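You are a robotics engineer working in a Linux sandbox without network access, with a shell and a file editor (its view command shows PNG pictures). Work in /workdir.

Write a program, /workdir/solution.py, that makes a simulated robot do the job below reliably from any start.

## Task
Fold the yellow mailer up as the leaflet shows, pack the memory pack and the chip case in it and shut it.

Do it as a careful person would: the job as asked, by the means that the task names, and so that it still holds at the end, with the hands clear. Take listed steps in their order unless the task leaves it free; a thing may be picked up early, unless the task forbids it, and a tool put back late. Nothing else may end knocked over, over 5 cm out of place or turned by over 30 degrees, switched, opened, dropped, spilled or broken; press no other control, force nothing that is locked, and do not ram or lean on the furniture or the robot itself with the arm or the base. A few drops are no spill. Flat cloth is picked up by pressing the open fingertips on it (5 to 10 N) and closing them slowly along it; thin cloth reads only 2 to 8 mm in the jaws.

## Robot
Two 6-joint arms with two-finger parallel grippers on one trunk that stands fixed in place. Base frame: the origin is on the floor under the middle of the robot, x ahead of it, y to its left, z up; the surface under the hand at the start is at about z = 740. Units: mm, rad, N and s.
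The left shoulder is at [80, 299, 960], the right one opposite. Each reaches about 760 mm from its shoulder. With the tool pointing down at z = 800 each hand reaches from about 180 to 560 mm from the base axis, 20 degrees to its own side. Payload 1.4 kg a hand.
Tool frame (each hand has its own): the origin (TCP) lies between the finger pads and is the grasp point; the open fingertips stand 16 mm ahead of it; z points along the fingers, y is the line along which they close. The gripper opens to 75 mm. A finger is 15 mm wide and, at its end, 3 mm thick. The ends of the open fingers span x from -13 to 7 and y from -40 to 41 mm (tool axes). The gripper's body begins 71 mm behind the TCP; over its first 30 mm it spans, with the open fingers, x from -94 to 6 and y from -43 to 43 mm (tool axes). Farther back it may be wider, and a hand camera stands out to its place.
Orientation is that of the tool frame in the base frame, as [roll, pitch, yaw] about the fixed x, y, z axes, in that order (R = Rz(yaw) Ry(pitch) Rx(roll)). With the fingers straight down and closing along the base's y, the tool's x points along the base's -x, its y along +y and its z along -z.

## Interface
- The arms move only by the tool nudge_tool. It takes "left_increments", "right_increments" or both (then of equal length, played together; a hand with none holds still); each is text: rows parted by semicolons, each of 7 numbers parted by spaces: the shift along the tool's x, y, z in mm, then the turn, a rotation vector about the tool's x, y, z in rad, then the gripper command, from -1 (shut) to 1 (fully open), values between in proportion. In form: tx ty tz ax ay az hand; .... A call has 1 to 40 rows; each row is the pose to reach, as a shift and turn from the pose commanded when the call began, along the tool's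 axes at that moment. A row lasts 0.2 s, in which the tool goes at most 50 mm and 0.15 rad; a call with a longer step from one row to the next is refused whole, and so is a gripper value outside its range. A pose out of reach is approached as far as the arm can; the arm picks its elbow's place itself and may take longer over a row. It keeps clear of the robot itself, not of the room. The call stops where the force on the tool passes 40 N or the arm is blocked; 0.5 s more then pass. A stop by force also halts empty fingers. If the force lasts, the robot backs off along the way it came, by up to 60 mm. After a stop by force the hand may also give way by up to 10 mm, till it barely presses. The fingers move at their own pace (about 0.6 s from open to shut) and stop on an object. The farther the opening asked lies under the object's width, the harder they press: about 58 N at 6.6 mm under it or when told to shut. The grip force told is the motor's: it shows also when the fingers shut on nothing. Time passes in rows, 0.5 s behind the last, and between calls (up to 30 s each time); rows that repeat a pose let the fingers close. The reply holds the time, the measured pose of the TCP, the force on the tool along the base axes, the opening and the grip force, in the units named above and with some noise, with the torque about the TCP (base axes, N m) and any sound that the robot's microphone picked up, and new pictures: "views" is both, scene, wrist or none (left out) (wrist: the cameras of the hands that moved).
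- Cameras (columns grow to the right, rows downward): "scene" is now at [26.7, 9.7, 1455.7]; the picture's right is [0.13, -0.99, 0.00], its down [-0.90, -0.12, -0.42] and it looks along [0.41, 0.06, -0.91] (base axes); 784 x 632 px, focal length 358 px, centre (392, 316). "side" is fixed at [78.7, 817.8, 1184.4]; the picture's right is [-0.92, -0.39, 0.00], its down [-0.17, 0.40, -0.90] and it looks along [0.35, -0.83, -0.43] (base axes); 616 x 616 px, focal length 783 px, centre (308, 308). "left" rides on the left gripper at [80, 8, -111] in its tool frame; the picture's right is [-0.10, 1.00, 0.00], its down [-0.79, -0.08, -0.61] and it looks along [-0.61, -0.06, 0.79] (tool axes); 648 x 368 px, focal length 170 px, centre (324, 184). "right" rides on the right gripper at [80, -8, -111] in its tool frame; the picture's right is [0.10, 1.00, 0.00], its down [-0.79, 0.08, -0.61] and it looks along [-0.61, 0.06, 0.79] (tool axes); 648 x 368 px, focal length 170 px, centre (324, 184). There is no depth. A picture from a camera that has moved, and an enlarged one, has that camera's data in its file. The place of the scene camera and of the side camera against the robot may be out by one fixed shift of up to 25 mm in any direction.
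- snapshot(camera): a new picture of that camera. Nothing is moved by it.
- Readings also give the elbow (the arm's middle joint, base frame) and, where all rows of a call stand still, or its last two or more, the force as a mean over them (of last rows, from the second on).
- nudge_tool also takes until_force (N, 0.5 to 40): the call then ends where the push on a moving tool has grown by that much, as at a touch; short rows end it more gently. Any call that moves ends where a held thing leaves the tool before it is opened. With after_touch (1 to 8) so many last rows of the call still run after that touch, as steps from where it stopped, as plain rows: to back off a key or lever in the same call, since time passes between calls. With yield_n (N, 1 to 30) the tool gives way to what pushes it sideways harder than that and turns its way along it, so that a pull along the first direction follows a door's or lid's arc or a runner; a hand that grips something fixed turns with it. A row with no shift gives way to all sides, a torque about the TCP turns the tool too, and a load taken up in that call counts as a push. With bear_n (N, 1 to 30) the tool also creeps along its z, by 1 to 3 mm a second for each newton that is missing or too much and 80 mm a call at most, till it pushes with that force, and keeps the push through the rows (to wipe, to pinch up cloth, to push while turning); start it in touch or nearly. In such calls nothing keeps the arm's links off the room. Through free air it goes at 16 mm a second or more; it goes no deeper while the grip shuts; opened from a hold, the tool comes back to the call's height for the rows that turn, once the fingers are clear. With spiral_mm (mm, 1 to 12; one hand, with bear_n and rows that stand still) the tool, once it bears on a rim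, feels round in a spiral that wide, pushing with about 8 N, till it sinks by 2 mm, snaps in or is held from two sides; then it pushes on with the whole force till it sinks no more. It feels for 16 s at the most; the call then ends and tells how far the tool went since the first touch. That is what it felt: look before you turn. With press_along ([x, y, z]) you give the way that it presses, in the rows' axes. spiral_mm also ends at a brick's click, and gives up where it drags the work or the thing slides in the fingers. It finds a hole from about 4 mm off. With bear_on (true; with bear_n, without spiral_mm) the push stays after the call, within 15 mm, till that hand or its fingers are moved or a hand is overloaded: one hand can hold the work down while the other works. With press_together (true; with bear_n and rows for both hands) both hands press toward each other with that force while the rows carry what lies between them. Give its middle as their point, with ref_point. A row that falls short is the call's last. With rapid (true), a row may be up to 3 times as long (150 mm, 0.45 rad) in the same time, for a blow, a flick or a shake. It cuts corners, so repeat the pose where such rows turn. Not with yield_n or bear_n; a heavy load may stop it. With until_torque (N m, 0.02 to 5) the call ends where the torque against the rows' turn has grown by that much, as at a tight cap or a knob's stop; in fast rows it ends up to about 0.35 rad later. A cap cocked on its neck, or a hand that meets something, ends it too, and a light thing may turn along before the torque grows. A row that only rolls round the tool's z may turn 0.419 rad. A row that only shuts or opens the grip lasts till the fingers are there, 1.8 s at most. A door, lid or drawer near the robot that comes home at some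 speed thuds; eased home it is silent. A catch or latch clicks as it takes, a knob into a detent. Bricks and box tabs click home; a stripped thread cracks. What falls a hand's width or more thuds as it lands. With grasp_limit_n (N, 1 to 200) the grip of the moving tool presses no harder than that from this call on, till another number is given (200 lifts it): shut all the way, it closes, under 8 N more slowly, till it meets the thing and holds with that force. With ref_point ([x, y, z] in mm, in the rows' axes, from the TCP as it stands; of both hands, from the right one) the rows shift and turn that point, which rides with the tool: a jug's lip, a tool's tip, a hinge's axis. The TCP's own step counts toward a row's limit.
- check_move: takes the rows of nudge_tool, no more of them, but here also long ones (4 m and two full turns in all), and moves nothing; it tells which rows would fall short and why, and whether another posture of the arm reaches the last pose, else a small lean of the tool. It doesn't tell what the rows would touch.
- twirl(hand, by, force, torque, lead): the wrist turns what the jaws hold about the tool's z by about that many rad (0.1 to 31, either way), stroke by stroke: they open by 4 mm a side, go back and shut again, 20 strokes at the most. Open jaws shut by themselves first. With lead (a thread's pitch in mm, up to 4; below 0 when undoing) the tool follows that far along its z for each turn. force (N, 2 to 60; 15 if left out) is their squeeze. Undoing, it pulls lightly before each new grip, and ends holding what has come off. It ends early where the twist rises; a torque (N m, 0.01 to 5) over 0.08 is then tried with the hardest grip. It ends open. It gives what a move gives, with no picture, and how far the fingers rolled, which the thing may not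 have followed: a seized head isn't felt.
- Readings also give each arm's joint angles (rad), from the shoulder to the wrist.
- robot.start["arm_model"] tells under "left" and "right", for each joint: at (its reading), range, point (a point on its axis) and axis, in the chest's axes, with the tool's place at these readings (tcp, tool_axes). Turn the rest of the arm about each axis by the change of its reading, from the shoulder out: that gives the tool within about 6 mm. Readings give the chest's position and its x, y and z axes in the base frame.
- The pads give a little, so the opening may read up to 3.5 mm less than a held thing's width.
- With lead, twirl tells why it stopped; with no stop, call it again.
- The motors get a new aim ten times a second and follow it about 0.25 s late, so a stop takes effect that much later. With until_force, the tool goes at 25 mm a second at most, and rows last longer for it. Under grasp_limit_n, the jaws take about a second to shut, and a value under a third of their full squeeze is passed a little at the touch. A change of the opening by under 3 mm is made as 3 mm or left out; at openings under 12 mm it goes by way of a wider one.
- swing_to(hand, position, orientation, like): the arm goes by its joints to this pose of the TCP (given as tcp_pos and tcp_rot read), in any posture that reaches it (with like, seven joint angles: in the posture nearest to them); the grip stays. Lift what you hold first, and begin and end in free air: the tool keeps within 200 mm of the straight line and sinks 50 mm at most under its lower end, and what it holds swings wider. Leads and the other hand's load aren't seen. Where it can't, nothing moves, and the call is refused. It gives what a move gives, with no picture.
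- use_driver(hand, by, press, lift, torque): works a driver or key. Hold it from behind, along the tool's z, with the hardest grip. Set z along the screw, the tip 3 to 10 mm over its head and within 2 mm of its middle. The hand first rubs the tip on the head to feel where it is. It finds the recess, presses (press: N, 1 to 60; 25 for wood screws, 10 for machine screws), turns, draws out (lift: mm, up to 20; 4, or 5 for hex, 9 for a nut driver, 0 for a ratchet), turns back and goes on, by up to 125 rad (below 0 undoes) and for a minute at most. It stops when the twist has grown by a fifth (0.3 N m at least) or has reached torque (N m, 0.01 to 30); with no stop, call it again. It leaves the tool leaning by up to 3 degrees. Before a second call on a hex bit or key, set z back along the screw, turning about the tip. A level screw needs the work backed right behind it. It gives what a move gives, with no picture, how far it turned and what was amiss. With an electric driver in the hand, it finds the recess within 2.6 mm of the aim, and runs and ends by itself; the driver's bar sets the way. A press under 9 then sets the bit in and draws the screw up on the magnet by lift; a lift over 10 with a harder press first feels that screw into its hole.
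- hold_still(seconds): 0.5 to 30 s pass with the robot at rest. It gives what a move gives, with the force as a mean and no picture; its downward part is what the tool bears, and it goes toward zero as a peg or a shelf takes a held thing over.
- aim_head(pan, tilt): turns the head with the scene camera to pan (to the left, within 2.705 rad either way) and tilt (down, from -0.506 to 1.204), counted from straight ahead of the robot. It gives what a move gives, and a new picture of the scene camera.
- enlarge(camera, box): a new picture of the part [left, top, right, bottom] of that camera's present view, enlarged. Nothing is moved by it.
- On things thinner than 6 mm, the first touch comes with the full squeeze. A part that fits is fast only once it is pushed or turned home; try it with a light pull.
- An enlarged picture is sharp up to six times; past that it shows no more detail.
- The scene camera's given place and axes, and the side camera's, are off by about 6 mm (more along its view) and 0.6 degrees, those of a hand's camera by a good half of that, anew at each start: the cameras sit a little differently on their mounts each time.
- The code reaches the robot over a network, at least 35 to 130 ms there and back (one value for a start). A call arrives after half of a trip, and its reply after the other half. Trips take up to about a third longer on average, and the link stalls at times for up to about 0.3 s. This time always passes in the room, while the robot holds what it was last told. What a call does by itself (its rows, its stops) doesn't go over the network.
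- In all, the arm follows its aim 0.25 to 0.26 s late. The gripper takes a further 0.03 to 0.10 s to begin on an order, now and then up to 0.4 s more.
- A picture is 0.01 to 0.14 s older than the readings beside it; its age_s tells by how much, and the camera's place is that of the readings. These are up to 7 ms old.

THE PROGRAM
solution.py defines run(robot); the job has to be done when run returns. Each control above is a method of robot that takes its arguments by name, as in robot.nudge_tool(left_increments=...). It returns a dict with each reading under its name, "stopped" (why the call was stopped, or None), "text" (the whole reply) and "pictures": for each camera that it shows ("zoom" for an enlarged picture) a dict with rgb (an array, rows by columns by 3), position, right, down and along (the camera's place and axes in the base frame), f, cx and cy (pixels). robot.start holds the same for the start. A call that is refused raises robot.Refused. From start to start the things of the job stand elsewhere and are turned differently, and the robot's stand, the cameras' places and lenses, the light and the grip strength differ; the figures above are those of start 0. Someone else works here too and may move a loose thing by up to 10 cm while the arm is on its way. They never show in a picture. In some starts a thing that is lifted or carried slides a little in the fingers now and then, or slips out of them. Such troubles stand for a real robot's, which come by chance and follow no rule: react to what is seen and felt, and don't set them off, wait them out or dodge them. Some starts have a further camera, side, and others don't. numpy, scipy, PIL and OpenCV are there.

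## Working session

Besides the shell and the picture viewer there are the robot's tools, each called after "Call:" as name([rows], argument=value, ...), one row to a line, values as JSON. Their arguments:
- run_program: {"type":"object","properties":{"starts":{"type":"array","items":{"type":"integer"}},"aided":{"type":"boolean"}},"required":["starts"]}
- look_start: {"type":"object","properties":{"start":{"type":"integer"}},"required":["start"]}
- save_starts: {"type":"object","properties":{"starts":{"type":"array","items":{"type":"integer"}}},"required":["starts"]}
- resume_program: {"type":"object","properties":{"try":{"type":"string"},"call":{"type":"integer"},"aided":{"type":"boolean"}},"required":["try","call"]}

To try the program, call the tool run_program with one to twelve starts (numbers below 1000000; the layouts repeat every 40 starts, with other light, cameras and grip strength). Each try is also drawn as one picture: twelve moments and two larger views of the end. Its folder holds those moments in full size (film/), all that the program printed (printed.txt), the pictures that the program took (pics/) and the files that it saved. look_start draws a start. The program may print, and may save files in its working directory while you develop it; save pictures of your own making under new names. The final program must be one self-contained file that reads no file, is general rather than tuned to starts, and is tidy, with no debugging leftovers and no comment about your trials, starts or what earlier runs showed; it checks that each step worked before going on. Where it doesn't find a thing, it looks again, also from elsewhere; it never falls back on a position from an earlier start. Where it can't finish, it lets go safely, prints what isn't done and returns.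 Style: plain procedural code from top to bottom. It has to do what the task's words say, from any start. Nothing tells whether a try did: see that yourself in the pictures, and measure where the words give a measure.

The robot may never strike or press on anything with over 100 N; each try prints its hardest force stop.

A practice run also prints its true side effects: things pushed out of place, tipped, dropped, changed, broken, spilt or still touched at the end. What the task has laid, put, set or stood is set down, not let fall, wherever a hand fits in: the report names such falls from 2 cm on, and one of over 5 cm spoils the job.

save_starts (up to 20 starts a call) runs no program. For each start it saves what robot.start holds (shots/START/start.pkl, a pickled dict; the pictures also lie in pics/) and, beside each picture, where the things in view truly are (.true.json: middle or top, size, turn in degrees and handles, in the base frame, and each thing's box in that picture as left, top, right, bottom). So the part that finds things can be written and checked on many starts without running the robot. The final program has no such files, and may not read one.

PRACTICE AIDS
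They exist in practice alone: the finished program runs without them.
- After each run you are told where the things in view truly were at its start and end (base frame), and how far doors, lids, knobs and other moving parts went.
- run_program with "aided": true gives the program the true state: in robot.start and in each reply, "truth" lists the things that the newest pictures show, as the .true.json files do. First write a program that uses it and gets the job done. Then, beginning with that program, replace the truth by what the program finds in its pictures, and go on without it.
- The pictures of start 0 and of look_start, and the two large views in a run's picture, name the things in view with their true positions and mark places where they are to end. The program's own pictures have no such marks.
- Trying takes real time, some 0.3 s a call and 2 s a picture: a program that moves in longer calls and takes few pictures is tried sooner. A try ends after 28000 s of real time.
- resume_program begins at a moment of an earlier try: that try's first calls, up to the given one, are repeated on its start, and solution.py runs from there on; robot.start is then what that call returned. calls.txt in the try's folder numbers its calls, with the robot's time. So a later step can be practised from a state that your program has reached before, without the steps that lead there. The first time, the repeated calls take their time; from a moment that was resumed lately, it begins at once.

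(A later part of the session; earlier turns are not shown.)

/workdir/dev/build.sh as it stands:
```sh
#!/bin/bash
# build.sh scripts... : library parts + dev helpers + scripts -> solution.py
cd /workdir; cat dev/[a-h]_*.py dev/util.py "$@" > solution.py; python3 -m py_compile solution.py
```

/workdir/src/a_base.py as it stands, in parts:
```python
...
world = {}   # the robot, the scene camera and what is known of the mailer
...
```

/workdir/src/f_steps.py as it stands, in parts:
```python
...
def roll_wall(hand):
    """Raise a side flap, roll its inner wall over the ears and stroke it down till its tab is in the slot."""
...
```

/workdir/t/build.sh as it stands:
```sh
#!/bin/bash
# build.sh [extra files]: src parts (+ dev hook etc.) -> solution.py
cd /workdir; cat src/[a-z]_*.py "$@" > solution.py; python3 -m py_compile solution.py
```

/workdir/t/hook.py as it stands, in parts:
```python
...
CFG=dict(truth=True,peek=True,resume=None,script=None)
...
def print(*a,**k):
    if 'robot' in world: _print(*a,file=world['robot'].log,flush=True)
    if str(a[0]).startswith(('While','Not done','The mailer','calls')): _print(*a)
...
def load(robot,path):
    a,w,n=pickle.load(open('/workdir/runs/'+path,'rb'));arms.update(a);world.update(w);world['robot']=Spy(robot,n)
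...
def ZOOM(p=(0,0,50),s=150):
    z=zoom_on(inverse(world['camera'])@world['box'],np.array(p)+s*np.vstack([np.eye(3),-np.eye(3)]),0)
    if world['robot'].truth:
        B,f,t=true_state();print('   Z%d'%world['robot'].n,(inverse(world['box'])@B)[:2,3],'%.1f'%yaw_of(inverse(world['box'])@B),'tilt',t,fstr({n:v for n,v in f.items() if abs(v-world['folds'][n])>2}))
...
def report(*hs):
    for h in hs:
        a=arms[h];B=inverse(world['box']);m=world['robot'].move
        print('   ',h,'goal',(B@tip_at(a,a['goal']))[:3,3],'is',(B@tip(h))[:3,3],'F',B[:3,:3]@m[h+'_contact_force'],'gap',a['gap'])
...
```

```bash
cd /workdir && cat src/c_vision.py src/e_cal.py; for s in 0 7 20; do echo == $s; cut -c1-230 runs/083_start$s/log.txt; done
```

```text
# ---------------------------------------------------------------- pictures

def reported_camera(picture):
    axes = np.c_[picture["right"], picture["down"], picture["along"]]
    return pose(picture["position"], Rotation.from_matrix(axes).as_matrix())


def project(picture, to_camera, points):
    p = carry(to_camera, points)
    return p[..., :2] / np.maximum(p[..., 2:], 1) * picture["f"] + [picture["cx"] - 0.5, picture["cy"] - 0.5]


def sample(image, pixels, outside=np.nan):
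    return map_coordinates(image, [pixels[..., 1], pixels[..., 0]], order=1, cval=outside)


def snapshot(camera_name):
    return world["robot"].snapshot(camera=camera_name)["pictures"][camera_name]


def zoom_on(to_camera, points, margin):
    """An enlarged picture of these points from the scene camera."""
    pixels = project(world["scene"], to_camera, points)
    size = np.array(world["scene"]["rgb"].shape[1::-1])
    low, high = pixels.min(0) - margin, pixels.max(0) + margin
    half = size / 2 * np.clip(np.max((high - low) / size), 1 / 6, 1)
    middle = np.clip((low + high) / 2, half, size - half)
    box = [int(x) for x in np.r_[middle - half, middle + half]]
    return world["robot"].enlarge(camera="scene", box=box)["pictures"]["zoom"]


def yellowness(rgb):
    rgb = rgb.astype(np.float32)
    return np.minimum(rgb[..., 0], 1.2 * rgb[..., 1]) - rgb[..., 2]


# ---------------------------------------------------------------- seeing the flat blank

def search_blank(picture, camera):
    """The flat blank's rough pose: its shape is tried at every place and turn on the table."""
    step, half = 5.0, 60
    xs, ys = np.arange(-150, 1000, step), np.arange(-650, 650, step)
    grid = np.stack(np.broadcast_arrays(xs[:, None], ys, TABLE_Z + CARD), -1)
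    rgb = picture["rgb"]
    level = yellowness(rgb) / (rgb.max(2) + 20.0)
    score = np.clip((level - 0.3) * 8, -1, 1) * (rgb.max(2) > 70)
    table = sample(score, project(picture, inverse(camera), grid), 0).astype(np.float32)
    best = (-np.inf, None)
    for yaw in range(0, 360, 4):
        shape = np.zeros((2 * half + 1, 2 * half + 1), np.uint8)
        for *_, outline in PANELS.values():
            corners = np.array(outline) @ flat_pose(0, 0, yaw)[:2, :2].T / step + half
            cv2.fillPoly(shape, [np.round(corners[:, ::-1]).astype(np.int32)], 1)
        kernel = 2.0 * shape - cv2.dilate(shape, np.ones((9, 9), np.uint8))
        _, value, _, (j, i) = cv2.minMaxLoc(cv2.matchTemplate(table, kernel.astype(np.float32), cv2.TM_CCORR))
        best = max(best, (value, flat_pose(xs[i + half], ys[j + half], yaw)), key=lambda item: item[0])
    return best[1]


def fit_blank(picture, to_camera, reaches=(25, 18, 12, 8, 4, 3, 2)):
    """Refine the flat blank's pose in the camera's frame on its outline; None if it does not fit."""
    yellow = cv2.GaussianBlur(yellowness(picture["rgb"]), (0, 0), 0.7)
    light = picture["rgb"].max(2).astype(np.float32)
    for reach in reaches:
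        pixels = project(picture, to_camera, BLANK_POINTS)
        along = project(picture, to_camera, BLANK_POINTS + 0.1 * BLANK_TANGENTS) - pixels
        normals = along[:, ::-1] * [-1, 1] / (np.linalg.norm(along, axis=1)[:, None] + 1e-9)
        offsets = np.arange(-reach - 1, reach + 1.01, 0.5)
        profile = sample(yellow, pixels[:, None] + offsets[:, None] * normals[:, None])
        good = np.isfinite(profile).all(1)
        drop, offsets = np.nan_to_num(profile[:, :-4] - profile[:, 4:]), offsets[2:-2]
        best = np.argmax(drop * (1 - 0.5 * (offsets / reach) ** 2), 1)
        peak = drop[np.arange(len(drop)), best]
        weight = np.clip(drop - 0.6 * peak[:, None], 0, None) * (np.abs(offsets - offsets[best, None]) < 2.1)
        found = pixels + normals * ((weight * offsets).sum(1) / (weight.sum(1) + 1e-9))[:, None]
        good &= (peak > 20) & (sample(light, found + 6 * normals, 0) > 60)
        if good.sum() < 80:
            return None

        def misfit(x):
            shifted = project(picture, to_camera @ twist(x), BLANK_POINTS[good])
            return np.r_[((shifted - found[good]) * normals[good]).sum(1), x[3:] * 3 * reach]

        fit = least_squares(misfit, np.zeros(6), loss="cauchy", f_scale=reach / 6, x_scale=[1] * 3 + [0.01] * 3)
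        to_camera = to_camera @ twist(fit.x)
    return to_camera if np.mean(np.abs(fit.fun) < 0.5) > 0.7 else None


def find_blank():
    """Find the flat blank with the scene camera, and take that camera's true pose from it."""
    for pan, tilt in ((0, 1.1), (0.15, 1.0), (-0.15, 1.0), (0, 0.85)):
        world["scene"] = world["robot"].aim_head(pan=pan, tilt=tilt)["pictures"]["scene"]
        camera = reported_camera(world["scene"])
        to_camera = inverse(camera) @ search_blank(world["scene"], camera)
        to_camera = fit_blank(zoom_on(to_camera, BLANK_POINTS, 15), to_camera)
        if to_camera is not None:
            seen = camera @ to_camera
            box = flat_pose(*seen[:2, 3], yaw_of(seen))
            world.update(box=box, camera=box @ inverse(to_camera), folds=dict.fromkeys(PANELS, 0))
            return
    raise Trouble("the flat mailer is not to be seen")


# ---------------------------------------------------------------- calibration

VIEWS = [([120, -20, 130], 0, 0, -90), ([130, 20, 90], 25, 0, -30), ([120, -40, 80], 35, -70, -90),
         ([100, 60, 110], 20, -45, 0), ([150, -60, 70], 40, 0, -90), ([110, 110, 100], 30, -60, -120),
         ([150, 0, 60], 40, -70, 0), ([100, 0, 120], 15, 0, -140), ([100, 0, 70], 45, -30, -30)]
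TOUCHES = [([120, 0, 1.4], 0, 0, -90), ([100, -20, 1.4], 30, -70, -90), ([110, 20, 1.4], 30, 0, -30)]


def fit_arm(arm):
    """Fit the arm's joint offsets, its base and its camera's mount to what it has seen and touched."""
    spread = np.r_[[0.06] * 6, [20] * 3, [0.01] * 3, [4] * 3, [0.007] * 3]

    def model(y):
        x = y * spread
        return dict(offsets=x[:6], base=twist(x[6:12]), mount=arm["bracket"] @ twist(x[12:]))

    def misfit(y):
        trial = {**arm, **model(y)}
        seen = [difference(T, tip_at(trial, q) @ trial["mount"]) * [1, 1, 1, 200, 200, 200]
                for q, T in arm["sightings"]]
        felt = [2 * (tip_at(trial, q)[2, 3] - height) for q, height in arm["touches"]]
        return np.concatenate(seen + [felt, 0.6 * y])

    arm.update(model(least_squares(misfit, np.zeros(18), loss="soft_l1", f_scale=1.5).x))


def sight_blank(hand):
    """Measure the true pose of the hand's camera against the flat blank, and add it to the arm's calibration."""
    arm = arms[hand]
    picture = snapshot(hand)
    camera = tip(hand) @ arm["mount"]
    to_camera = None
    if arm["sightings"]:
        to_camera = fit_blank(picture, inverse(camera) @ world["box"], (14, 10, 6, 4, 3, 2))
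    if to_camera is None:
        to_camera = fit_blank(picture, inverse(camera) @ search_blank(picture, camera))
    if to_camera is not None:
        arm["sightings"].append((arm["q"], world["box"] @ inverse(to_camera)))
        fit_arm(arm)


def sight_from(views):
    """Calibrate both arms from these views of the blank, which has to lie still meanwhile."""
    for _ in range(3):
        box, counts = world["box"], {hand: len(arms[hand]["sightings"]) for hand in HANDS}
        frame = flat_pose(np.clip(box[0, 3], 370, 400), 0.5 * box[1, 3], -90)
        for point, *lean in views:
            swing({hand: stance(hand, point, leaning(*lean), frame=frame) for hand in HANDS})
            wait(0.5)
            for hand in HANDS:
                sight_blank(hand)
        rest(*HANDS)
        look()
        if not close(box, world["box"], 2.5, 1):
            for hand, arm in arms.items():
                del arm["sightings"][counts[hand]:]
                fit_arm(arm)
        elif all(len(arms[hand]["sightings"]) > counts[hand] + len(views) / 2 for hand in HANDS):
            return
    raise Trouble("the hand cameras do not make out the mailer")


def centre_world():
    """Shift all that is known so that it agrees with the arms' readings, which tell where the robot stands."""
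    errors = [(joint_chain(arm, q)[0] @ TIP - tip_at(arm, q))[:2, 3]
              for arm in arms.values() for q, _ in arm["sightings"]]
    shift = pose([*np.mean(errors, 0), 0])
    world.update(box=shift @ world["box"], camera=shift @ world["camera"])
    for arm in arms.values():
        arm["sightings"] = [(q, shift @ T) for q, T in arm["sightings"]]
        fit_arm(arm)


def touch_blank():
    """Calibrate the height of the fingertips by touching the blank."""
    for point, *lean in TOUCHES:
        down = {hand: stance(hand, point, leaning(*lean), -4 * UP, frame=WORK) for hand in HANDS}
        swing({hand: moved(hand, down[hand], (0, 0, 50))[0] for hand in HANDS})
        move({hand: moved(hand, down[hand], (0, 0, 12)) for hand in HANDS})
        move({hand: moved(hand, down[hand], (0, 0, 0)) + [down[hand]] for hand in HANDS}, 30)
        for hand, arm in arms.items():
            lowest_corner = np.abs(tip(hand)[2, :2]) @ [4, 2.5]
            arm["touches"].append((arm["q"], TABLE_Z + CARD + lowest_corner - 0.2))
        move({hand: moved(hand, down[hand], (0, 0, 0), (0, 0, 50)) for hand in HANDS})
    rest(*HANDS)
    for arm in arms.values():
        fit_arm(arm)
== 0
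blank [297.4 117.5] -78 t2w [-10.1 -18.5]
L21 33s [find the mailer and calibrate the arms] [297.4 117.5] -78.2 moved [-0. -0.] 0.0  
  item memory pack  [353.1 393.2 740. ] -169
  item chip case  [ 371.7 -270.8  739.5] -11
  item chip case  [ 371.7 -270.8  739.5] -11
  item chip case right [ 371.7 -270.8  739.5] -11
  hold chip case 47.5 [-13.3   0.8   2. ]
  hold chip case 47.5 [-13.3   0.4   2.5]
L48 63s [put the chip case aside] [307.3 136.4] -78.2 moved [0. 0.] 0.0  
  item chip case  [ 409.6 -370.8  739.5] -0
L58 85s [slide the mailer to the middle] [361.8  31.6] -60.8 moved [113.8  31.8] 17.4  
L67 104s [slide the mailer to the middle] [373.1   5.9] -49.2 moved [28.  -2.7] 11.6  
L76 122s [slide the mailer to the middle] [389.    1.3] -48.3 moved [13.8  9. ] 0.8  
L108 175s [slide the mailer to the middle] [389.    1.3] -48.3 moved [0. 0.] 0.0  
L123 203s [slide the mailer to the middle] [389.    1.3] -48.3 moved [0. 0.] 0.0  
L145 259s [lift the front and the back wall] [376.7  -3. ] -89.9 moved [ 3.  -3.3] 0.1  fr=50 ba=38
L170 326s [raise the front and the back wall] [375.9  -3.2] -90.3 moved [ 0.2 -0.8] -0.4  fr=84 ba=83 li=8 lfe=-6 rfe=-6
L195 389s [fold in the right ears] [375.7  -3.6] -90.4 moved [ 0.4 -0.2] -0.1  fr=72 ba=68 li=8 lfe=-6 rfe=88 rbe=89
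L220 452s [fold in the left ears] [375.5  -3. ] -90.2 moved [-0.6 -0.2] 0.1  fr=74 ba=69 li=8 lfe=90 lbe=89 rfe=88 rbe=89
L236 490s [fold in the left ears] [375.3  -2.8] -90.2 moved [-0.2 -0.2] 0.0  fr=84 ba=83 li=8 lfe=89 lbe=89 rfe=88 rbe=89
L244 506s [lift the side flaps] [375.5  -3.5] -90.3 moved [0.7 0.3] -0.1  fr=84 ba=83 li=8 lfe=89 lbe=89 lo=6 lt=8 rfe=88 rbe=89 ro=5 rt=10
   call 260 ['fold_tray', 'roll_wall'] ['stopped in row 5 (left hand): the held thing left the tool; the commanded pose is now the measured one']
L270 556s [roll the left side wall] [375.9  -2.9] -90.0 moved [-0.6  0.3] 0.3  fr=83 ba=82 li=5 lfe=89 lbe=89 lo=90 lt=77 li=102 rfe=88 rbe=89 ro=5 rt=10
   call 277 ['fold_tray', 'press_wall'] ['heard: click']
L281 575s [roll the left side wall] [375.9  -1.9] -90.0 moved [-1.  0.] 0.0  fr=88 ba=88 li=5 lfe=89 lbe=89 lo=90 lt=87 li=92 rfe=88 rbe=89 ro=5 rt=10
L306 624s [roll the right side wall] [387.2   4.8] -85.3 moved [-6.8 11.3] 4.8  fr=88 ba=88 li=6 lfe=89 lbe=89 lo=90 lt=87 li=93 rfe=88 rbe=89 ro=49 rt=62
L331 672s [roll the right side wall] [399.7  12.1] -78.8 moved [-6.2 13.1] 6.5  fr=88 ba=88 li=6 lfe=89 lbe=89 lo=90 lt=84 li=95 rfe=88 rbe=89 ro=49 rt=61
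L356 721s [roll the right side wall] [409.9  21. ] -74.0 moved [-6.7 11.7] 4.8  fr=88 ba=90 lfe=89 lbe=89 lo=90 lt=83 li=96 rfe=88 rbe=89 ro=49 rt=56
Not done: could not roll the right side wall, nor what comes after it: it did not work in 3 tries.
calls 362 clock 726.6 clicks 1
== 7
blank [ 480.9 -128.8] -93 t2w [  1.5 -21.6]
L21 32s [find the mailer and calibrate the arms] [ 480.9 -128.8] -93.1 moved [ 0. -0.] -0.0  
  item memory pack  [491.9 271.3 740. ] -39
  item memory pack  [491.9 271.3 740. ] -39
  item memory pack left [491.9 271.3 740. ] -39
  hold memory pack 35.3 [5.3 0.4 9.9]
  hold memory pack 35.3 [ 3.5 -2.   9.5]
L47 63s [put the memory pack aside] [ 480.7 -100.6] -93.1 moved [0. 0.] -0.0  
  item memory pack  [408.2 369.5 740. ] -0
  item chip case  [ 469.2 -388.7  739.5] 9
L58 86s [slide the mailer to the middle] [392.4 -32.4] -68.2 moved [-63.4 -91.8] 24.9  
L67 106s [slide the mailer to the middle] [387.4   0.7] -48.5 moved [-32.6   7.6] 19.7  
L98 160s [slide the mailer to the middle] [387.4   0.7] -48.5 moved [0. 0.] 0.0  
L113 187s [slide the mailer to the middle] [387.4   0.7] -48.5 moved [0. 0.] 0.0  
L135 244s [lift the front and the back wall] [374.2   1. ] -89.4 moved [-1.  -5.8] 0.6  fr=49 ba=38
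L160 311s [raise the front and the back wall] [375.8   1.2] -88.8 moved [-0.2  1.6] 0.6  fr=83 ba=83 li=9 lfe=-5 rfe=-5 rw=13
L185 374s [fold in the right ears] [375.6   1. ] -88.8 moved [ 0.2 -0.2] 0.0  fr=72 ba=68 li=9 lfe=-5 rfe=89 rbe=90 rw=13
L210 436s [fold in the left ears] [375.2   1.2] -88.8 moved [-0.2 -0.4] 0.1  fr=74 ba=68 li=9 lfe=90 lbe=90 rfe=89 rbe=90 rw=13
L226 473s [fold in the left ears] [375.2   1.2] -88.8 moved [0. 0.] -0.0  fr=83 ba=83 li=8 lfe=90 lbe=89 rfe=89 rbe=90 rw=13
L234 489s [lift the side flaps] [375.6   0.2] -89.2 moved [0.9 0.3] -0.4  fr=83 ba=83 li=8 lfe=90 lbe=89 lo=6 lt=7 rfe=89 rbe=89 rw=13 ro=3 rt=11
   call 249 ['roll_wall', 'grip'] ['stopped in row 2 (left hand): the held thing left the tool; the commanded pose is now the measured one']
   call 250 ['roll_wall', 'grip'] ['stopped in row 1 (left hand): the held thing left the tool; the commanded pose is now the measured one']
   call 252 ['fold_tray', 'roll_wall'] ['heard: click']
L261 540s [roll the left side wall] [377.9   0.2] -88.0 moved [0.  2.3] 1.2  fr=88 ba=88 li=6 lfe=89 lbe=89 lo=90 lt=80 li=100 rfe=89 rbe=89 rw=13 ro=3 rt=11
L272 559s [roll the left side wall] [377.2   1.4] -88.2 moved [-1.2 -0.7] -0.2  fr=88 ba=88 li=6 lfe=89 lbe=89 lo=90 lt=92 li=87 rfe=89 rbe=89 rw=13 ro=3 rt=11
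   call 288 ['fold_tray', 'roll_wall'] ['heard: click', 'stopped in row 5 (right hand): the held thing left the tool; the commanded pose is now the measured one']
   call 290 ['fold_tray', 'roll_wall'] ['stopped in row 3 (right hand): the held thing left the tool; the commanded pose is now the measured one']
L299 609s [roll the right side wall] [381.2   3.7] -90.2 moved [-2.1  4.1] -1.9  fr=89 ba=89 li=-2 lfe=89 lbe=89 lo=90 lt=89 li=90 rfe=89 rbe=89 rw=100 ro=90 rt=85 ri=95
L310 629s [roll the right side wall] [386.2   0.5] -87.2 moved [3.1 5. ] 3.0  fr=89 ba=89 lfe=89 lbe=89 lo=90 lt=89 li=90 rfe=89 rbe=89 rw=93 ro=90 rt=85 ri=94
  packed? memory pack [-367.4   40.3   -1.4] 87 tilt 0
  item memory pack  [408.2 369.5 740. ] -0
  item memory pack left [408.2 369.5 740. ] -0
  hold memory pack 35.3 [-1.5 -2.3  5.3]
  hold memory pack 35.3 [ 0.2 -1.2  3.6]
L343 674s [pack the memory pack] [383.2   0.5] -86.2 moved [-0.2 -3. ] 1.0  fr=89 ba=89 lfe=89 lbe=89 lo=90 lt=89 li=90 rfe=89 rbe=89 rw=93 ro=90 rt=85 ri=94
  packed? memory pack [-1.4  8.1  1.6] -1 tilt 0
  packed? chip case [394.1  59.7  -1.9] 95 tilt 0
  item chip case  [ 469.2 -388.7  739.5] 9
  item chip case right [ 469.2 -388.7  739.5] 9
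  hold chip case 47.3 [-1.6  2.  11.9]
  hold chip case 47.3 [-4.4 -1.3 10.8]
L376 716s [pack the chip case] [384.4  13.4] -84.3 moved [-12.7   2. ] 1.8  fr=91 ba=90 lfe=89 lbe=89 lo=90 lt=89 li=90 rfe=90 rbe=89 rw=100 ro=90 rt=85 ri=94
  packed? chip case [ 7.5  6.2 17.1] 88 tilt 0
L399 767s [fold the left wing] [383.3  13.9] -84.3 moved [-0.6 -1. ] -0.0  fr=90 ba=89 lfe=89 lbe=89 lw=90 lo=90 lt=88 li=91 rfe=89 rbe=89 rw=100 ro=90 rt=85 ri=94
While trying to fold the tuck flap: the right hand cannot reach [391. -10. 905.].
L415 793s [fold the tuck flap] [383.4  14.4] -84.3 moved [-0.5  0.1] 0.0  fr=90 ba=89 lfe=89 lbe=89 lw=90 lo=90 lt=88 li=91 rfe=89 rbe=89 rw=100 ro=90 rt=85 ri=94
While trying to fold the tuck flap: the right hand cannot reach [391. -10. 905.].
L431 820s [fold the tuck flap] [383.5  13.5] -83.5 moved [0.9 0. ] 0.8  fr=90 ba=89 lfe=89 lbe=89 lw=90 lo=90 lt=88 li=91 rfe=89 rbe=89 rw=100 ro=90 rt=85 ri=94
While trying to fold the tuck flap: the right hand cannot reach [391. -11. 905.].
L447 846s [fold the tuck flap] [383.2  13. ] -83.2 moved [ 0.4 -0.3] 0.3  fr=90 ba=89 lfe=89 lbe=89 lw=90 lo=90 lt=88 li=91 rfe=89 rbe=89 rw=100 ro=90 rt=85 ri=94
Not done: could not fold the tuck flap, nor what comes after it: it did not work in 3 tries.
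calls 453 clock 851.1 clicks 2
== 20
blank [ 474.2 -144.8] -56 t2w [-13.9  13.3]
L21 32s [find the mailer and calibrate the arms] [ 474.3 -144.9] -56.4 moved [0.1 0. ] -0.2  
  item memory pack  [450.5 270.  740. ] 15
  item memory pack  [450.5 270.  740. ] 15
  item memory pack left [450.5 270.  740. ] 15
  hold memory pack 35.4 [-5.2 -2.3  2.4]
  hold memory pack 35.4 [-6.8 -1.   3.3]
L45 62s [put the memory pack aside] [ 488.3 -157.5] -56.4 moved [0. 0.] 0.0  
  item memory pack  [416.7 370.1 740. ] -0
  item chip case  [ 480.5 -391.   739.5] 30
L56 87s [slide the mailer to the middle] [ 392.1 -129.6] -57.6 moved [-76.4 -64.8] -1.2  
L65 109s [slide the mailer to the middle] [391.7 -15.4] -47.3 moved [-96.7  60.8] 10.3  
L74 126s [slide the mailer to the middle] [388.1  -4. ] -46.9 moved [-10.8   5.1] 0.4  
L106 180s [slide the mailer to the middle] [388.1  -4. ] -46.9 moved [0. 0.] 0.0  
L121 207s [slide the mailer to the middle] [388.1  -4. ] -46.9 moved [0. 0.] 0.0  
L143 264s [lift the front and the back wall] [379.1   0.1] -90.1 moved [-0.1 -0.9] -0.1  fr=50 ba=39
L168 331s [raise the front and the back wall] [386.5   2.5] -87.3 moved [-2.4  7.4] 2.8  fr=82 ba=83 li=10
L193 396s [fold in the right ears] [386.5   1.9] -87.3 moved [ 0.6 -0. ] -0.0  fr=72 ba=69 li=9 rfe=89 rbe=90
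L218 459s [fold in the left ears] [386.7   2.5] -87.3 moved [-0.6  0.2] 0.0  fr=73 ba=69 li=9 lfe=90 lbe=89 rfe=89 rbe=89
L234 497s [fold in the left ears] [386.5   2.9] -87.3 moved [-0.4 -0.2] -0.0  fr=82 ba=83 li=9 lfe=90 lbe=89 rfe=89 rbe=89
L242 513s [lift the side flaps] [386.8   1.2] -87.1 moved [1.7 0.2] 0.2  fr=82 ba=83 li=9 lfe=89 lbe=89 lo=6 lt=6 rfe=89 rbe=89 ro=3 rt=13
   call 257 ['roll_wall', 'grip'] ['stopped in row 2 (left hand): the held thing left the tool; the commanded pose is now the measured one']
L268 563s [roll the left side wall] [387.2   1.4] -87.1 moved [-0.2  0.4] 0.0  fr=82 ba=82 li=6 lfe=89 lbe=89 lw=-2 lo=90 lt=72 li=107 rfe=89 rbe=89 ro=3 rt=13
   call 275 ['fold_tray', 'press_wall'] ['heard: click']
L279 582s [roll the left side wall] [387.3   2.1] -87.9 moved [-0.7  0.2] -0.8  fr=88 ba=88 li=6 lfe=89 lbe=89 lw=-2 lo=90 lt=81 li=98 rfe=89 rbe=89 ro=2 rt=13
L304 630s [roll the right side wall] [399.2   9.3] -80.4 moved [-6.7 12.2] 7.5  fr=88 ba=88 li=6 lfe=89 lbe=89 lw=-2 lo=90 lt=81 li=99 rfe=89 rbe=89 ro=2 rt=58
L329 680s [roll the right side wall] [411.1  17. ] -76.1 moved [-5.6 13. ] 4.3  fr=88 ba=88 li=6 lfe=89 lbe=89 lo=90 lt=79 li=100 rfe=82 rbe=89 ro=2 rt=47
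L354 731s [roll the right side wall] [421.2  23.9] -74.1 moved [-4.3 11.4] 2.0  fr=88 ba=88 li=6 lfe=89 lbe=89 lo=90 lt=78 li=101 rfe=73 rbe=89 ro=2 rt=51
Not done: could not roll the right side wall, nor what comes after it: it did not work in 3 tries.
calls 360 clock 736.4 clicks 1
```

```bash
cd /workdir && cat t/dry.py; ls runs/083_start0 runs/083_start0/film; ls runs/083_start0/pics | wc -l
```

```text
# dry run of the whole job on the true layouts: reach, arm-arm, base and box clearances
import glob,inspect,json,pickle,sys
for f in sorted(glob.glob('/workdir/src/[a-z]_*.py')): exec(compile(open(f).read(),f.split('/')[-1],'exec'))
np.set_printoptions(precision=1,suppress=True,linewidth=200)
def hand_pts(hand,gapmm):
    s=1 if hand=='left' else -1;S=[]
    for sg in(1,-1):
        for z,x0,th in[(-1.5,-4,3),(-8,-10,3.5),(-16,-19,4.5),(-26,-28,5.5),(-36,-37,8),(-46,-47,12),(-56,-58,15),(-66,-88,18),(-75,-88,19)]:
            for x in np.linspace(x0,5.5-th/2,max(2,int((5-x0)/8)+1)): S.append((x,sg*(gapmm/2+th/2),z,th/2))
    for x in np.linspace(-78,-4,5):
        for y in(-33,-11,11,33): S.append((x,y,-97,12))
    S+=[(-44,0,-125,30),(-44,0,-150,30),(-85,0,-125,14),(88,8*s,-137,18)]+[(x,5*s,-145,7) for x in(0,20,40,60)]
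    return np.array(S,float)
def spheres(hand,q,g):
    a=arms[hand];T=np.eye(4);P=[];A=[]
    for ax,pt,an in zip(a['axes'],a['points'],q-a['at']):
        P.append(carry(T,pt));A.append(T[:3,:3]@ax);T=T@about(pt,ax,an)
    T=T@a['tcp']@TIP
    h=hand_pts(hand,g);S=[(*p,r) for p,r in zip(carry(T,h[:,:3]),h[:,3])]
    W=P[4]-A[4]*((P[4]-P[3])@A[4]);o=unit(P[4]-W)
    S+=[(*(W+o*55),33),(*(W+o*68),28),(*W,32),(*(W+T[:3,2]*30),30),(*P[3],38),(*((P[3]+W)/2),33)]
    S+=[(*(P[3]+(P[2]-P[3])*t+[0,0,35*t]),36) for t in np.linspace(.15,1,7)]
    return np.array(S)
def clr(a,b): return (np.linalg.norm(a[:,None,:3]-b[None,:,:3],axis=2)-a[:,None,3]-b[None,:,3]).min()
def base_clear(s): d=np.maximum(np.c_[s[:,0]-153,s[:,2]-837,795-s[:,2]],0);return (np.linalg.norm(d,axis=1)-s[:,3]).min()
def box_clear(S,folds):
    P=carry(inverse(world['box']),S[:,:3]);out={}
    for name,M in panel_poses(folds).items():
        p=carry(inverse(M),P);poly=np.array(PANELS[name][3],np.float32);near=np.abs(p[:,2])-S[:,3]<14
        if near.any():
            d=np.array([max(0,-cv2.pointPolygonTest(poly,(float(a),float(b)),True)) for a,b in p[near,:2]]);out[name]=(np.hypot(d,p[near,2])-S[near,3]-1.4).min()
    out['table']=(S[:,2]-740-S[:,3]).min();return out
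TIME=[0];OPT=dict(box=True,all=False)
def play(paths,repeats=1,**o):
    count=max(len(p) for p in paths.values());worst=[999,999,9,9];near={};st=[x.function for x in inspect.stack()[:9]]
    f=[x for x in inspect.stack() if x.function not in('play','move','pin','swing','grip','go','follow','rest','approach','leave','pin_flap')][0]
    free=OPT['all'] or any(k in st for k in('swing','leave','approach'))
    for i in range(count):
        for h,p in paths.items():
            a=arms[h];q,push,jw=p[min(i,len(p)-1)];T,J=joint_chain(a,q+a['offsets'])
            a.update(goal=q,q=q,push=push,jaws=jw,gap=max(jw,GAP[0]),command=q+J.T@np.r_[push[:3],push[3:]+np.cross(T[:3,:3]@TIP[:3,3],push[:3])]/STIFFNESS)
            a['Sc']=spheres(h,a['command'],jw);a['S']=spheres(h,q,jw);c=a['command']
            worst[1]=min(worst[1],base_clear(a['Sc']));worst[2]=min(worst[2],c[2]);worst[3]=min(worst[3],*(c-a['range'][:,0]),*(a['range'][:,1]-c))
            if OPT['box'] and free and('swing' in st or OPT['all'] or('leave' in st and i>=count/2)or('approach' in st and i<count/2)):
                for k,d in box_clear(a['S'],world['folds']).items():
                    if d<(12 if 'swing' in st else 4): near[k]=int(min(near.get(k,99),d))
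        if all('S' in a for a in arms.values()): worst[0]=min(worst[0],clr(arms['left']['Sc'],arms['right']['Sc']),clr(arms['left']['S'],arms['right']['S'])+8)
    tag='%s:%d %s %s'%(f.function,f.lineno,'/'.join(x for x in st if x in('swing','leave','approach','rest')),'+'.join(h[0] for h in paths))
    if worst[0]<42 or worst[1]<22 or worst[2]<.5 or worst[3]<.06: print('  !',tag,'clr %d base %d j3 %.2f lim %.2f'%tuple(worst))
    if near: print('  near',tag,near)
    TIME[0]+=(count+repeats)*.2+.7
GAP=[2.5]
def _no(*a,**k): pass
look=settle=centre_world=fit_arm=_no
def sight_blank(h): arms[h]['sightings'].append(0)
def wait(s): TIME[0]+=s
def check_hold(n): pass
class Fake: Refused=Trouble
def after(fn,**k):
    "set folds once fn's work is over (when it starts to leave)"
    f=globals()[fn]
    def w(*a):
        global leave
        _l=leave
        def l(*b):
            for n,v in k.items():
                n=n.replace('_',' ')
                for m in([n] if n in PANELS else [h+' '+n for h in(a[:1] or HANDS)]): world['folds'][m]=v
            _l(*b)
        leave=l
        try: f(*a)
        finally: leave=_l
    globals()[fn]=w
after('start_walls',front=49,back=40);after('overfold_back',back=84);after('overfold_front',front=82);after('fold_front_ear',front_ear=89);after('fold_back_ear',back_ear=89)
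after('square_walls',front=87,back=87);after('roll_wall',outer=90,top=90,inner=90,front=89,back=89);after('fold_wing',wing=90);after('fold_tuck',tuck=40,lid=3);after('shut_lid',lid=90,tuck=90)
_lf=lift_flaps
def lift_flaps():
    _lf()
    for h in HANDS: world['folds'].update({h+' outer':6,h+' top':9})
_drag=drag
def drag(target,spots):
    global drag_spots
    _d=drag_spots;G=[]
    def d(goal,s): r=_d(goal,s);G.append((goal,r));return r
    drag_spots=d
    try: _drag(target,spots)
    finally: drag_spots=_d
    world['box']=G[-1][0];print('  drag ->',world['box'][:2,3],'%.0f'%yaw_of(world['box']),[s[:2] for s in G[-1][1].values()],'xmax %d'%carry(world['box'],BLANK_POINTS)[:,0].max())
WHERE={};PACKED=set()
def find_item(n,h=None): return WHERE[n]
_sd=set_down
def set_down(n,T):
    _sd(n,T)
    if abs(T[1,3])<100: PACKED.add(n)
    else: WHERE[n]=flat_pose(410,round(T[1,3]/10)*10,180,0);print('  parked',n,T[:2,3])
def is_packed(n): return n in PACKED
def layout(s):
    sys.path.insert(0,'/workdir/dev');import vis0
    T={}
    for f in glob.glob(f'/workdir/shots/{s}/pics/*.true.json'):
        for t in json.load(open(f))['things']: T[t['name']]=t
    r=Fake();r.start=pickle.load(open(f'/workdir/shots/{s}/start.pkl','rb'));set_up_arms(r);PACKED.clear();TIME[0]=0
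    world.update(box=vis0.truepose(list(T.values())),camera=np.eye(4),folds=dict.fromkeys(PANELS,0))
    for n in ITEMS: WHERE[n]=flat_pose(*T[n]['centre'][:2],T[n]['yaw'],0)
find_blank=_no
def withdraw(): raise SystemExit('withdraw')
if __name__=='__main__': exec(sys.argv[1])
runs/083_start0:
calls.txt
ck_021.pkl
ck_048.pkl
ck_058.pkl
ck_067.pkl
ck_076.pkl
ck_108.pkl
ck_123.pkl
ck_145.pkl
ck_170.pkl
ck_195.pkl
ck_220.pkl
ck_236.pkl
ck_244.pkl
ck_270.pkl
ck_281.pkl
ck_306.pkl
ck_331.pkl
ck_356.pkl
film
film.png
log.txt
pics
printed.txt
rec_021.pkl
rec_022.pkl
rec_023.pkl
rec_024.pkl
rec_027.pkl
rec_036.pkl
rec_038.pkl
rec_048.pkl
rec_049.pkl
rec_058.pkl
rec_067.pkl
rec_076.pkl
rec_108.pkl
rec_123.pkl
rec_145.pkl
rec_170.pkl
rec_195.pkl
rec_220.pkl
rec_236.pkl
rec_244.pkl
rec_270.pkl
rec_281.pkl
rec_306.pkl
rec_331.pkl
rec_356.pkl
solution.py

runs/083_start0/film:
00_0s.png
01_44s.png
02_98s.png
03_172s.png
04_255s.png
05_351s.png
06_443s.png
07_487s.png
08_554s.png
09_654s.png
10_711s.png
11_727s.png
160
```

View /workdir/runs/083_start0/film.png

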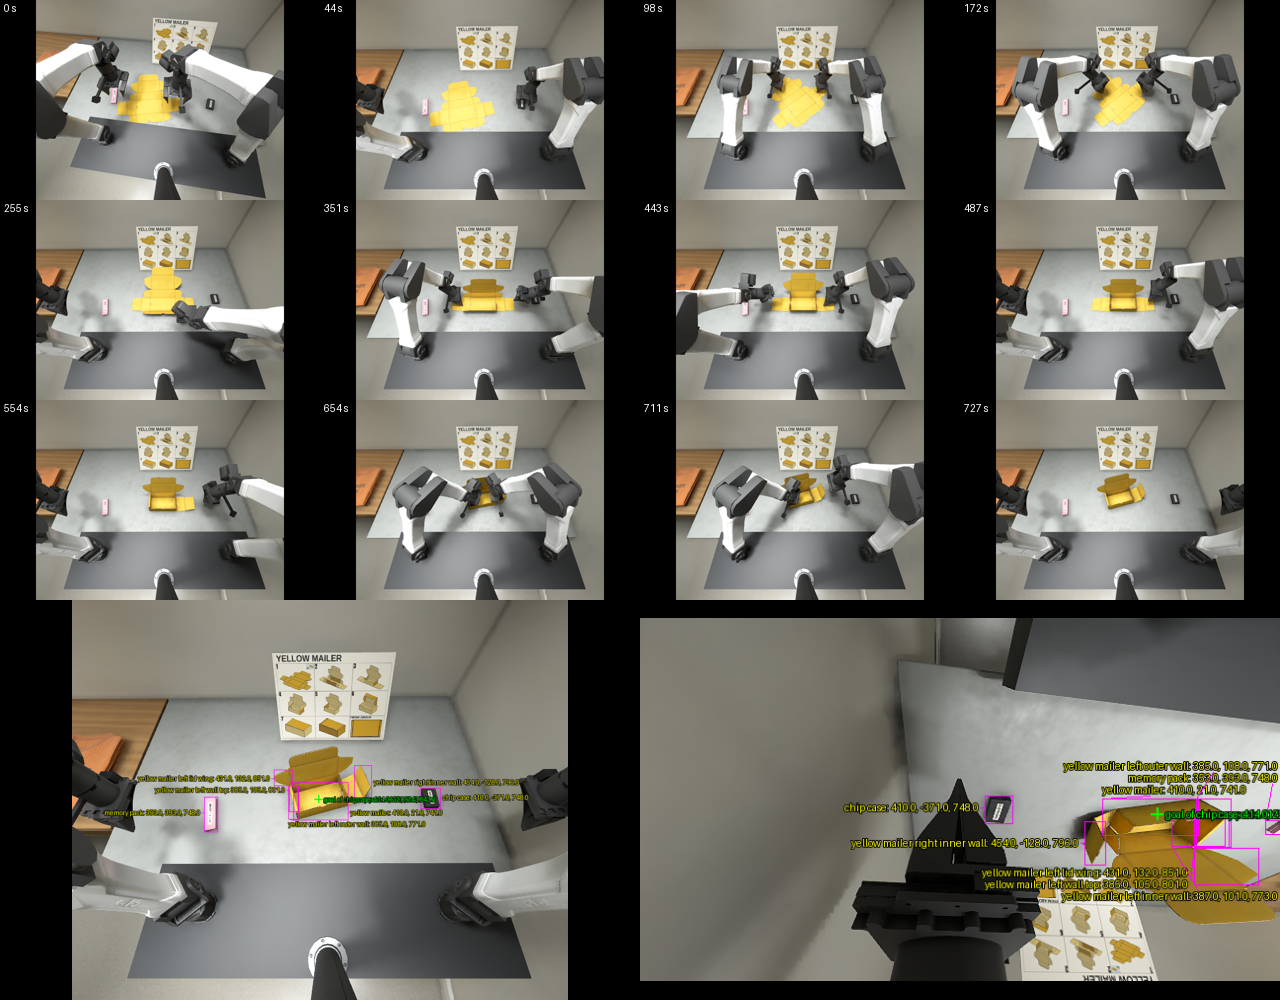

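```bash
cd /workdir && sed -n '244,310p' runs/083_start0/calls.txt | cut -c1-150; ls runs/083_start0/pics | tail -60 | tr '\n' ' '
```

```text
244 506.2 s enlarge
245 509.5 s nudge_tool
246 512.8 s nudge_tool
247 515.1 s nudge_tool
248 517.9 s nudge_tool
249 519.4 s nudge_tool
250 523.8 s nudge_tool
251 525.5 s nudge_tool
252 526.7 s nudge_tool
253 528.0 s nudge_tool
254 529.4 s nudge_tool
255 530.6 s nudge_tool
256 531.9 s nudge_tool
257 532.9 s nudge_tool
258 534.8 s nudge_tool
259 536.5 s nudge_tool
260 538.3 s nudge_tool
261 539.4 s nudge_tool
262 540.6 s nudge_tool
263 542.7 s nudge_tool
264 545.8 s nudge_tool
265 545.9 s snapshot
266 549.4 s nudge_tool
267 553.5 s nudge_tool
268 553.6 s snapshot
269 556.5 s nudge_tool
270 556.6 s enlarge
271 560.5 s nudge_tool
272 562.3 s nudge_tool
273 563.4 s nudge_tool
274 564.4 s nudge_tool
275 565.5 s nudge_tool
276 566.5 s nudge_tool
277 569.1 s nudge_tool
278 572.0 s nudge_tool
279 572.1 s snapshot
280 575.8 s nudge_tool
281 575.9 s enlarge
282 579.2 s nudge_tool
283 582.5 s nudge_tool
284 584.7 s nudge_tool
285 587.6 s nudge_tool
286 589.1 s nudge_tool
287 593.4 s nudge_tool
288 594.9 s nudge_tool
289 596.1 s nudge_tool
290 597.4 s nudge_tool
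291 598.6 s nudge_tool
292 599.8 s nudge_tool
293 601.1 s nudge_tool
294 602.1 s nudge_tool
295 604.1 s nudge_tool
296 605.7 s nudge_tool
297 607.3 s nudge_tool
298 608.6 s nudge_tool
299 610.2 s nudge_tool
300 613.2 s nudge_tool
301 613.4 s snapshot
302 616.8 s nudge_tool
303 620.9 s nudge_tool
304 621.1 s snapshot
305 624.0 s nudge_tool
306 624.1 s enlarge
307 627.4 s nudge_tool
308 630.7 s nudge_tool
309 633.1 s nudge_tool
310 636.0 s nudge_tool
202_zoom.json 202_zoom.png 213_scene.json 213_scene.png 224_scene.json 224_scene.png 227_scene.json 227_scene.png 229_zoom.json 229_zoom.png 240_scene.json 240_scene.png 251_scene.json 251_scene.png 254_scene.json 254_scene.png 256_zoom.json 256_zoom.png 268_scene.json 268_scene.png 271_scene.json 271_scene.png 273_zoom.json 273_zoom.png 279_scene.json 279_scene.png 281_zoom.json 281_zoom.png 303_scene.json 303_scene.png 306_scene.json 306_scene.png 308_zoom.json 308_zoom.png 317_scene.json 317_scene.png 319_zoom.json 319_zoom.png 340_scene.json 340_scene.png 343_scene.json 343_scene.png 345_zoom.json 345_zoom.png 366_scene.json 366_scene.png 369_scene.json 369_scene.png 371_zoom.json 371_zoom.png 392_scene.json 392_scene.png 395_scene.json 395_scene.png 397_zoom.json 397_zoom.png 400_scene.json 400_scene.png 402_scene.json 402_scene.png 
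```

```bash
cd /workdir && cat dev/mont.py; cat >> t/hook.py <<'EOF'
_play=play
def play(paths,repeats=1,**o):
    _play(paths,repeats,**o)
    if CFG.get('trace'):
        fr=[f for f in traceback.extract_stack() if f.name not in('play','move','go','follow','swing','grip','pin','approach','leave','rest','settle','w')][-1]
        print('T%d %s:%d'%(world['robot'].n,fr.name,fr.lineno));report(*paths)
        if CFG['trace'] is True or fr.name in CFG['trace']:
            ZOOM(*CFG.get('zoom',((0,0,50),150)))
            if CFG.get('side') and 'side' in world['robot'].start['pictures']: world['robot'].enlarge(camera='side',box=CFG['side'])
EOF
cat > /tmp/c.py <<'EOF'
def _s():
    CFG['trace']=True
    roll_wall('right');look()
CFG.update(resume='083_start0/ck_281.pkl',script=_s)
EOF
t/build.sh t/hook.py /tmp/c.py; python3 - <<'EOF'
import pickle
for s in (0,7,20):
    d=pickle.load(open(f'/workdir/shots/{s}/start.pkl','rb'));print(s,list(d['pictures']))
EOF
```

```text
import sys,cv2,numpy as np
# usage: mont.py cols width files...
c=int(sys.argv[1]);w=int(sys.argv[2]);ims=[]
for f in sys.argv[3:]:
    im=cv2.imread(f);im=cv2.resize(im,(w,int(im.shape[0]*w/im.shape[1])),interpolation=cv2.INTER_AREA)
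    cv2.putText(im,f.split('/')[-1][:-4],(4,14),0,.5,(0,0,255),1);ims.append(im)
rows=[]
for i in range(0,len(ims),c):
    g=ims[i:i+c];h=max(x.shape[0] for x in g);R=np.zeros((h,w*c,3),'u1')
    for k,x in enumerate(g):R[:x.shape[0],k*w:(k+1)*w]=x
    rows.append(R)
cv2.imwrite('/tmp/m.png',np.vstack(rows))
0 ['scene', 'right', 'left', 'side']
7 ['scene', 'right', 'left', 'side']
20 ['scene', 'right', 'left', 'side']
```

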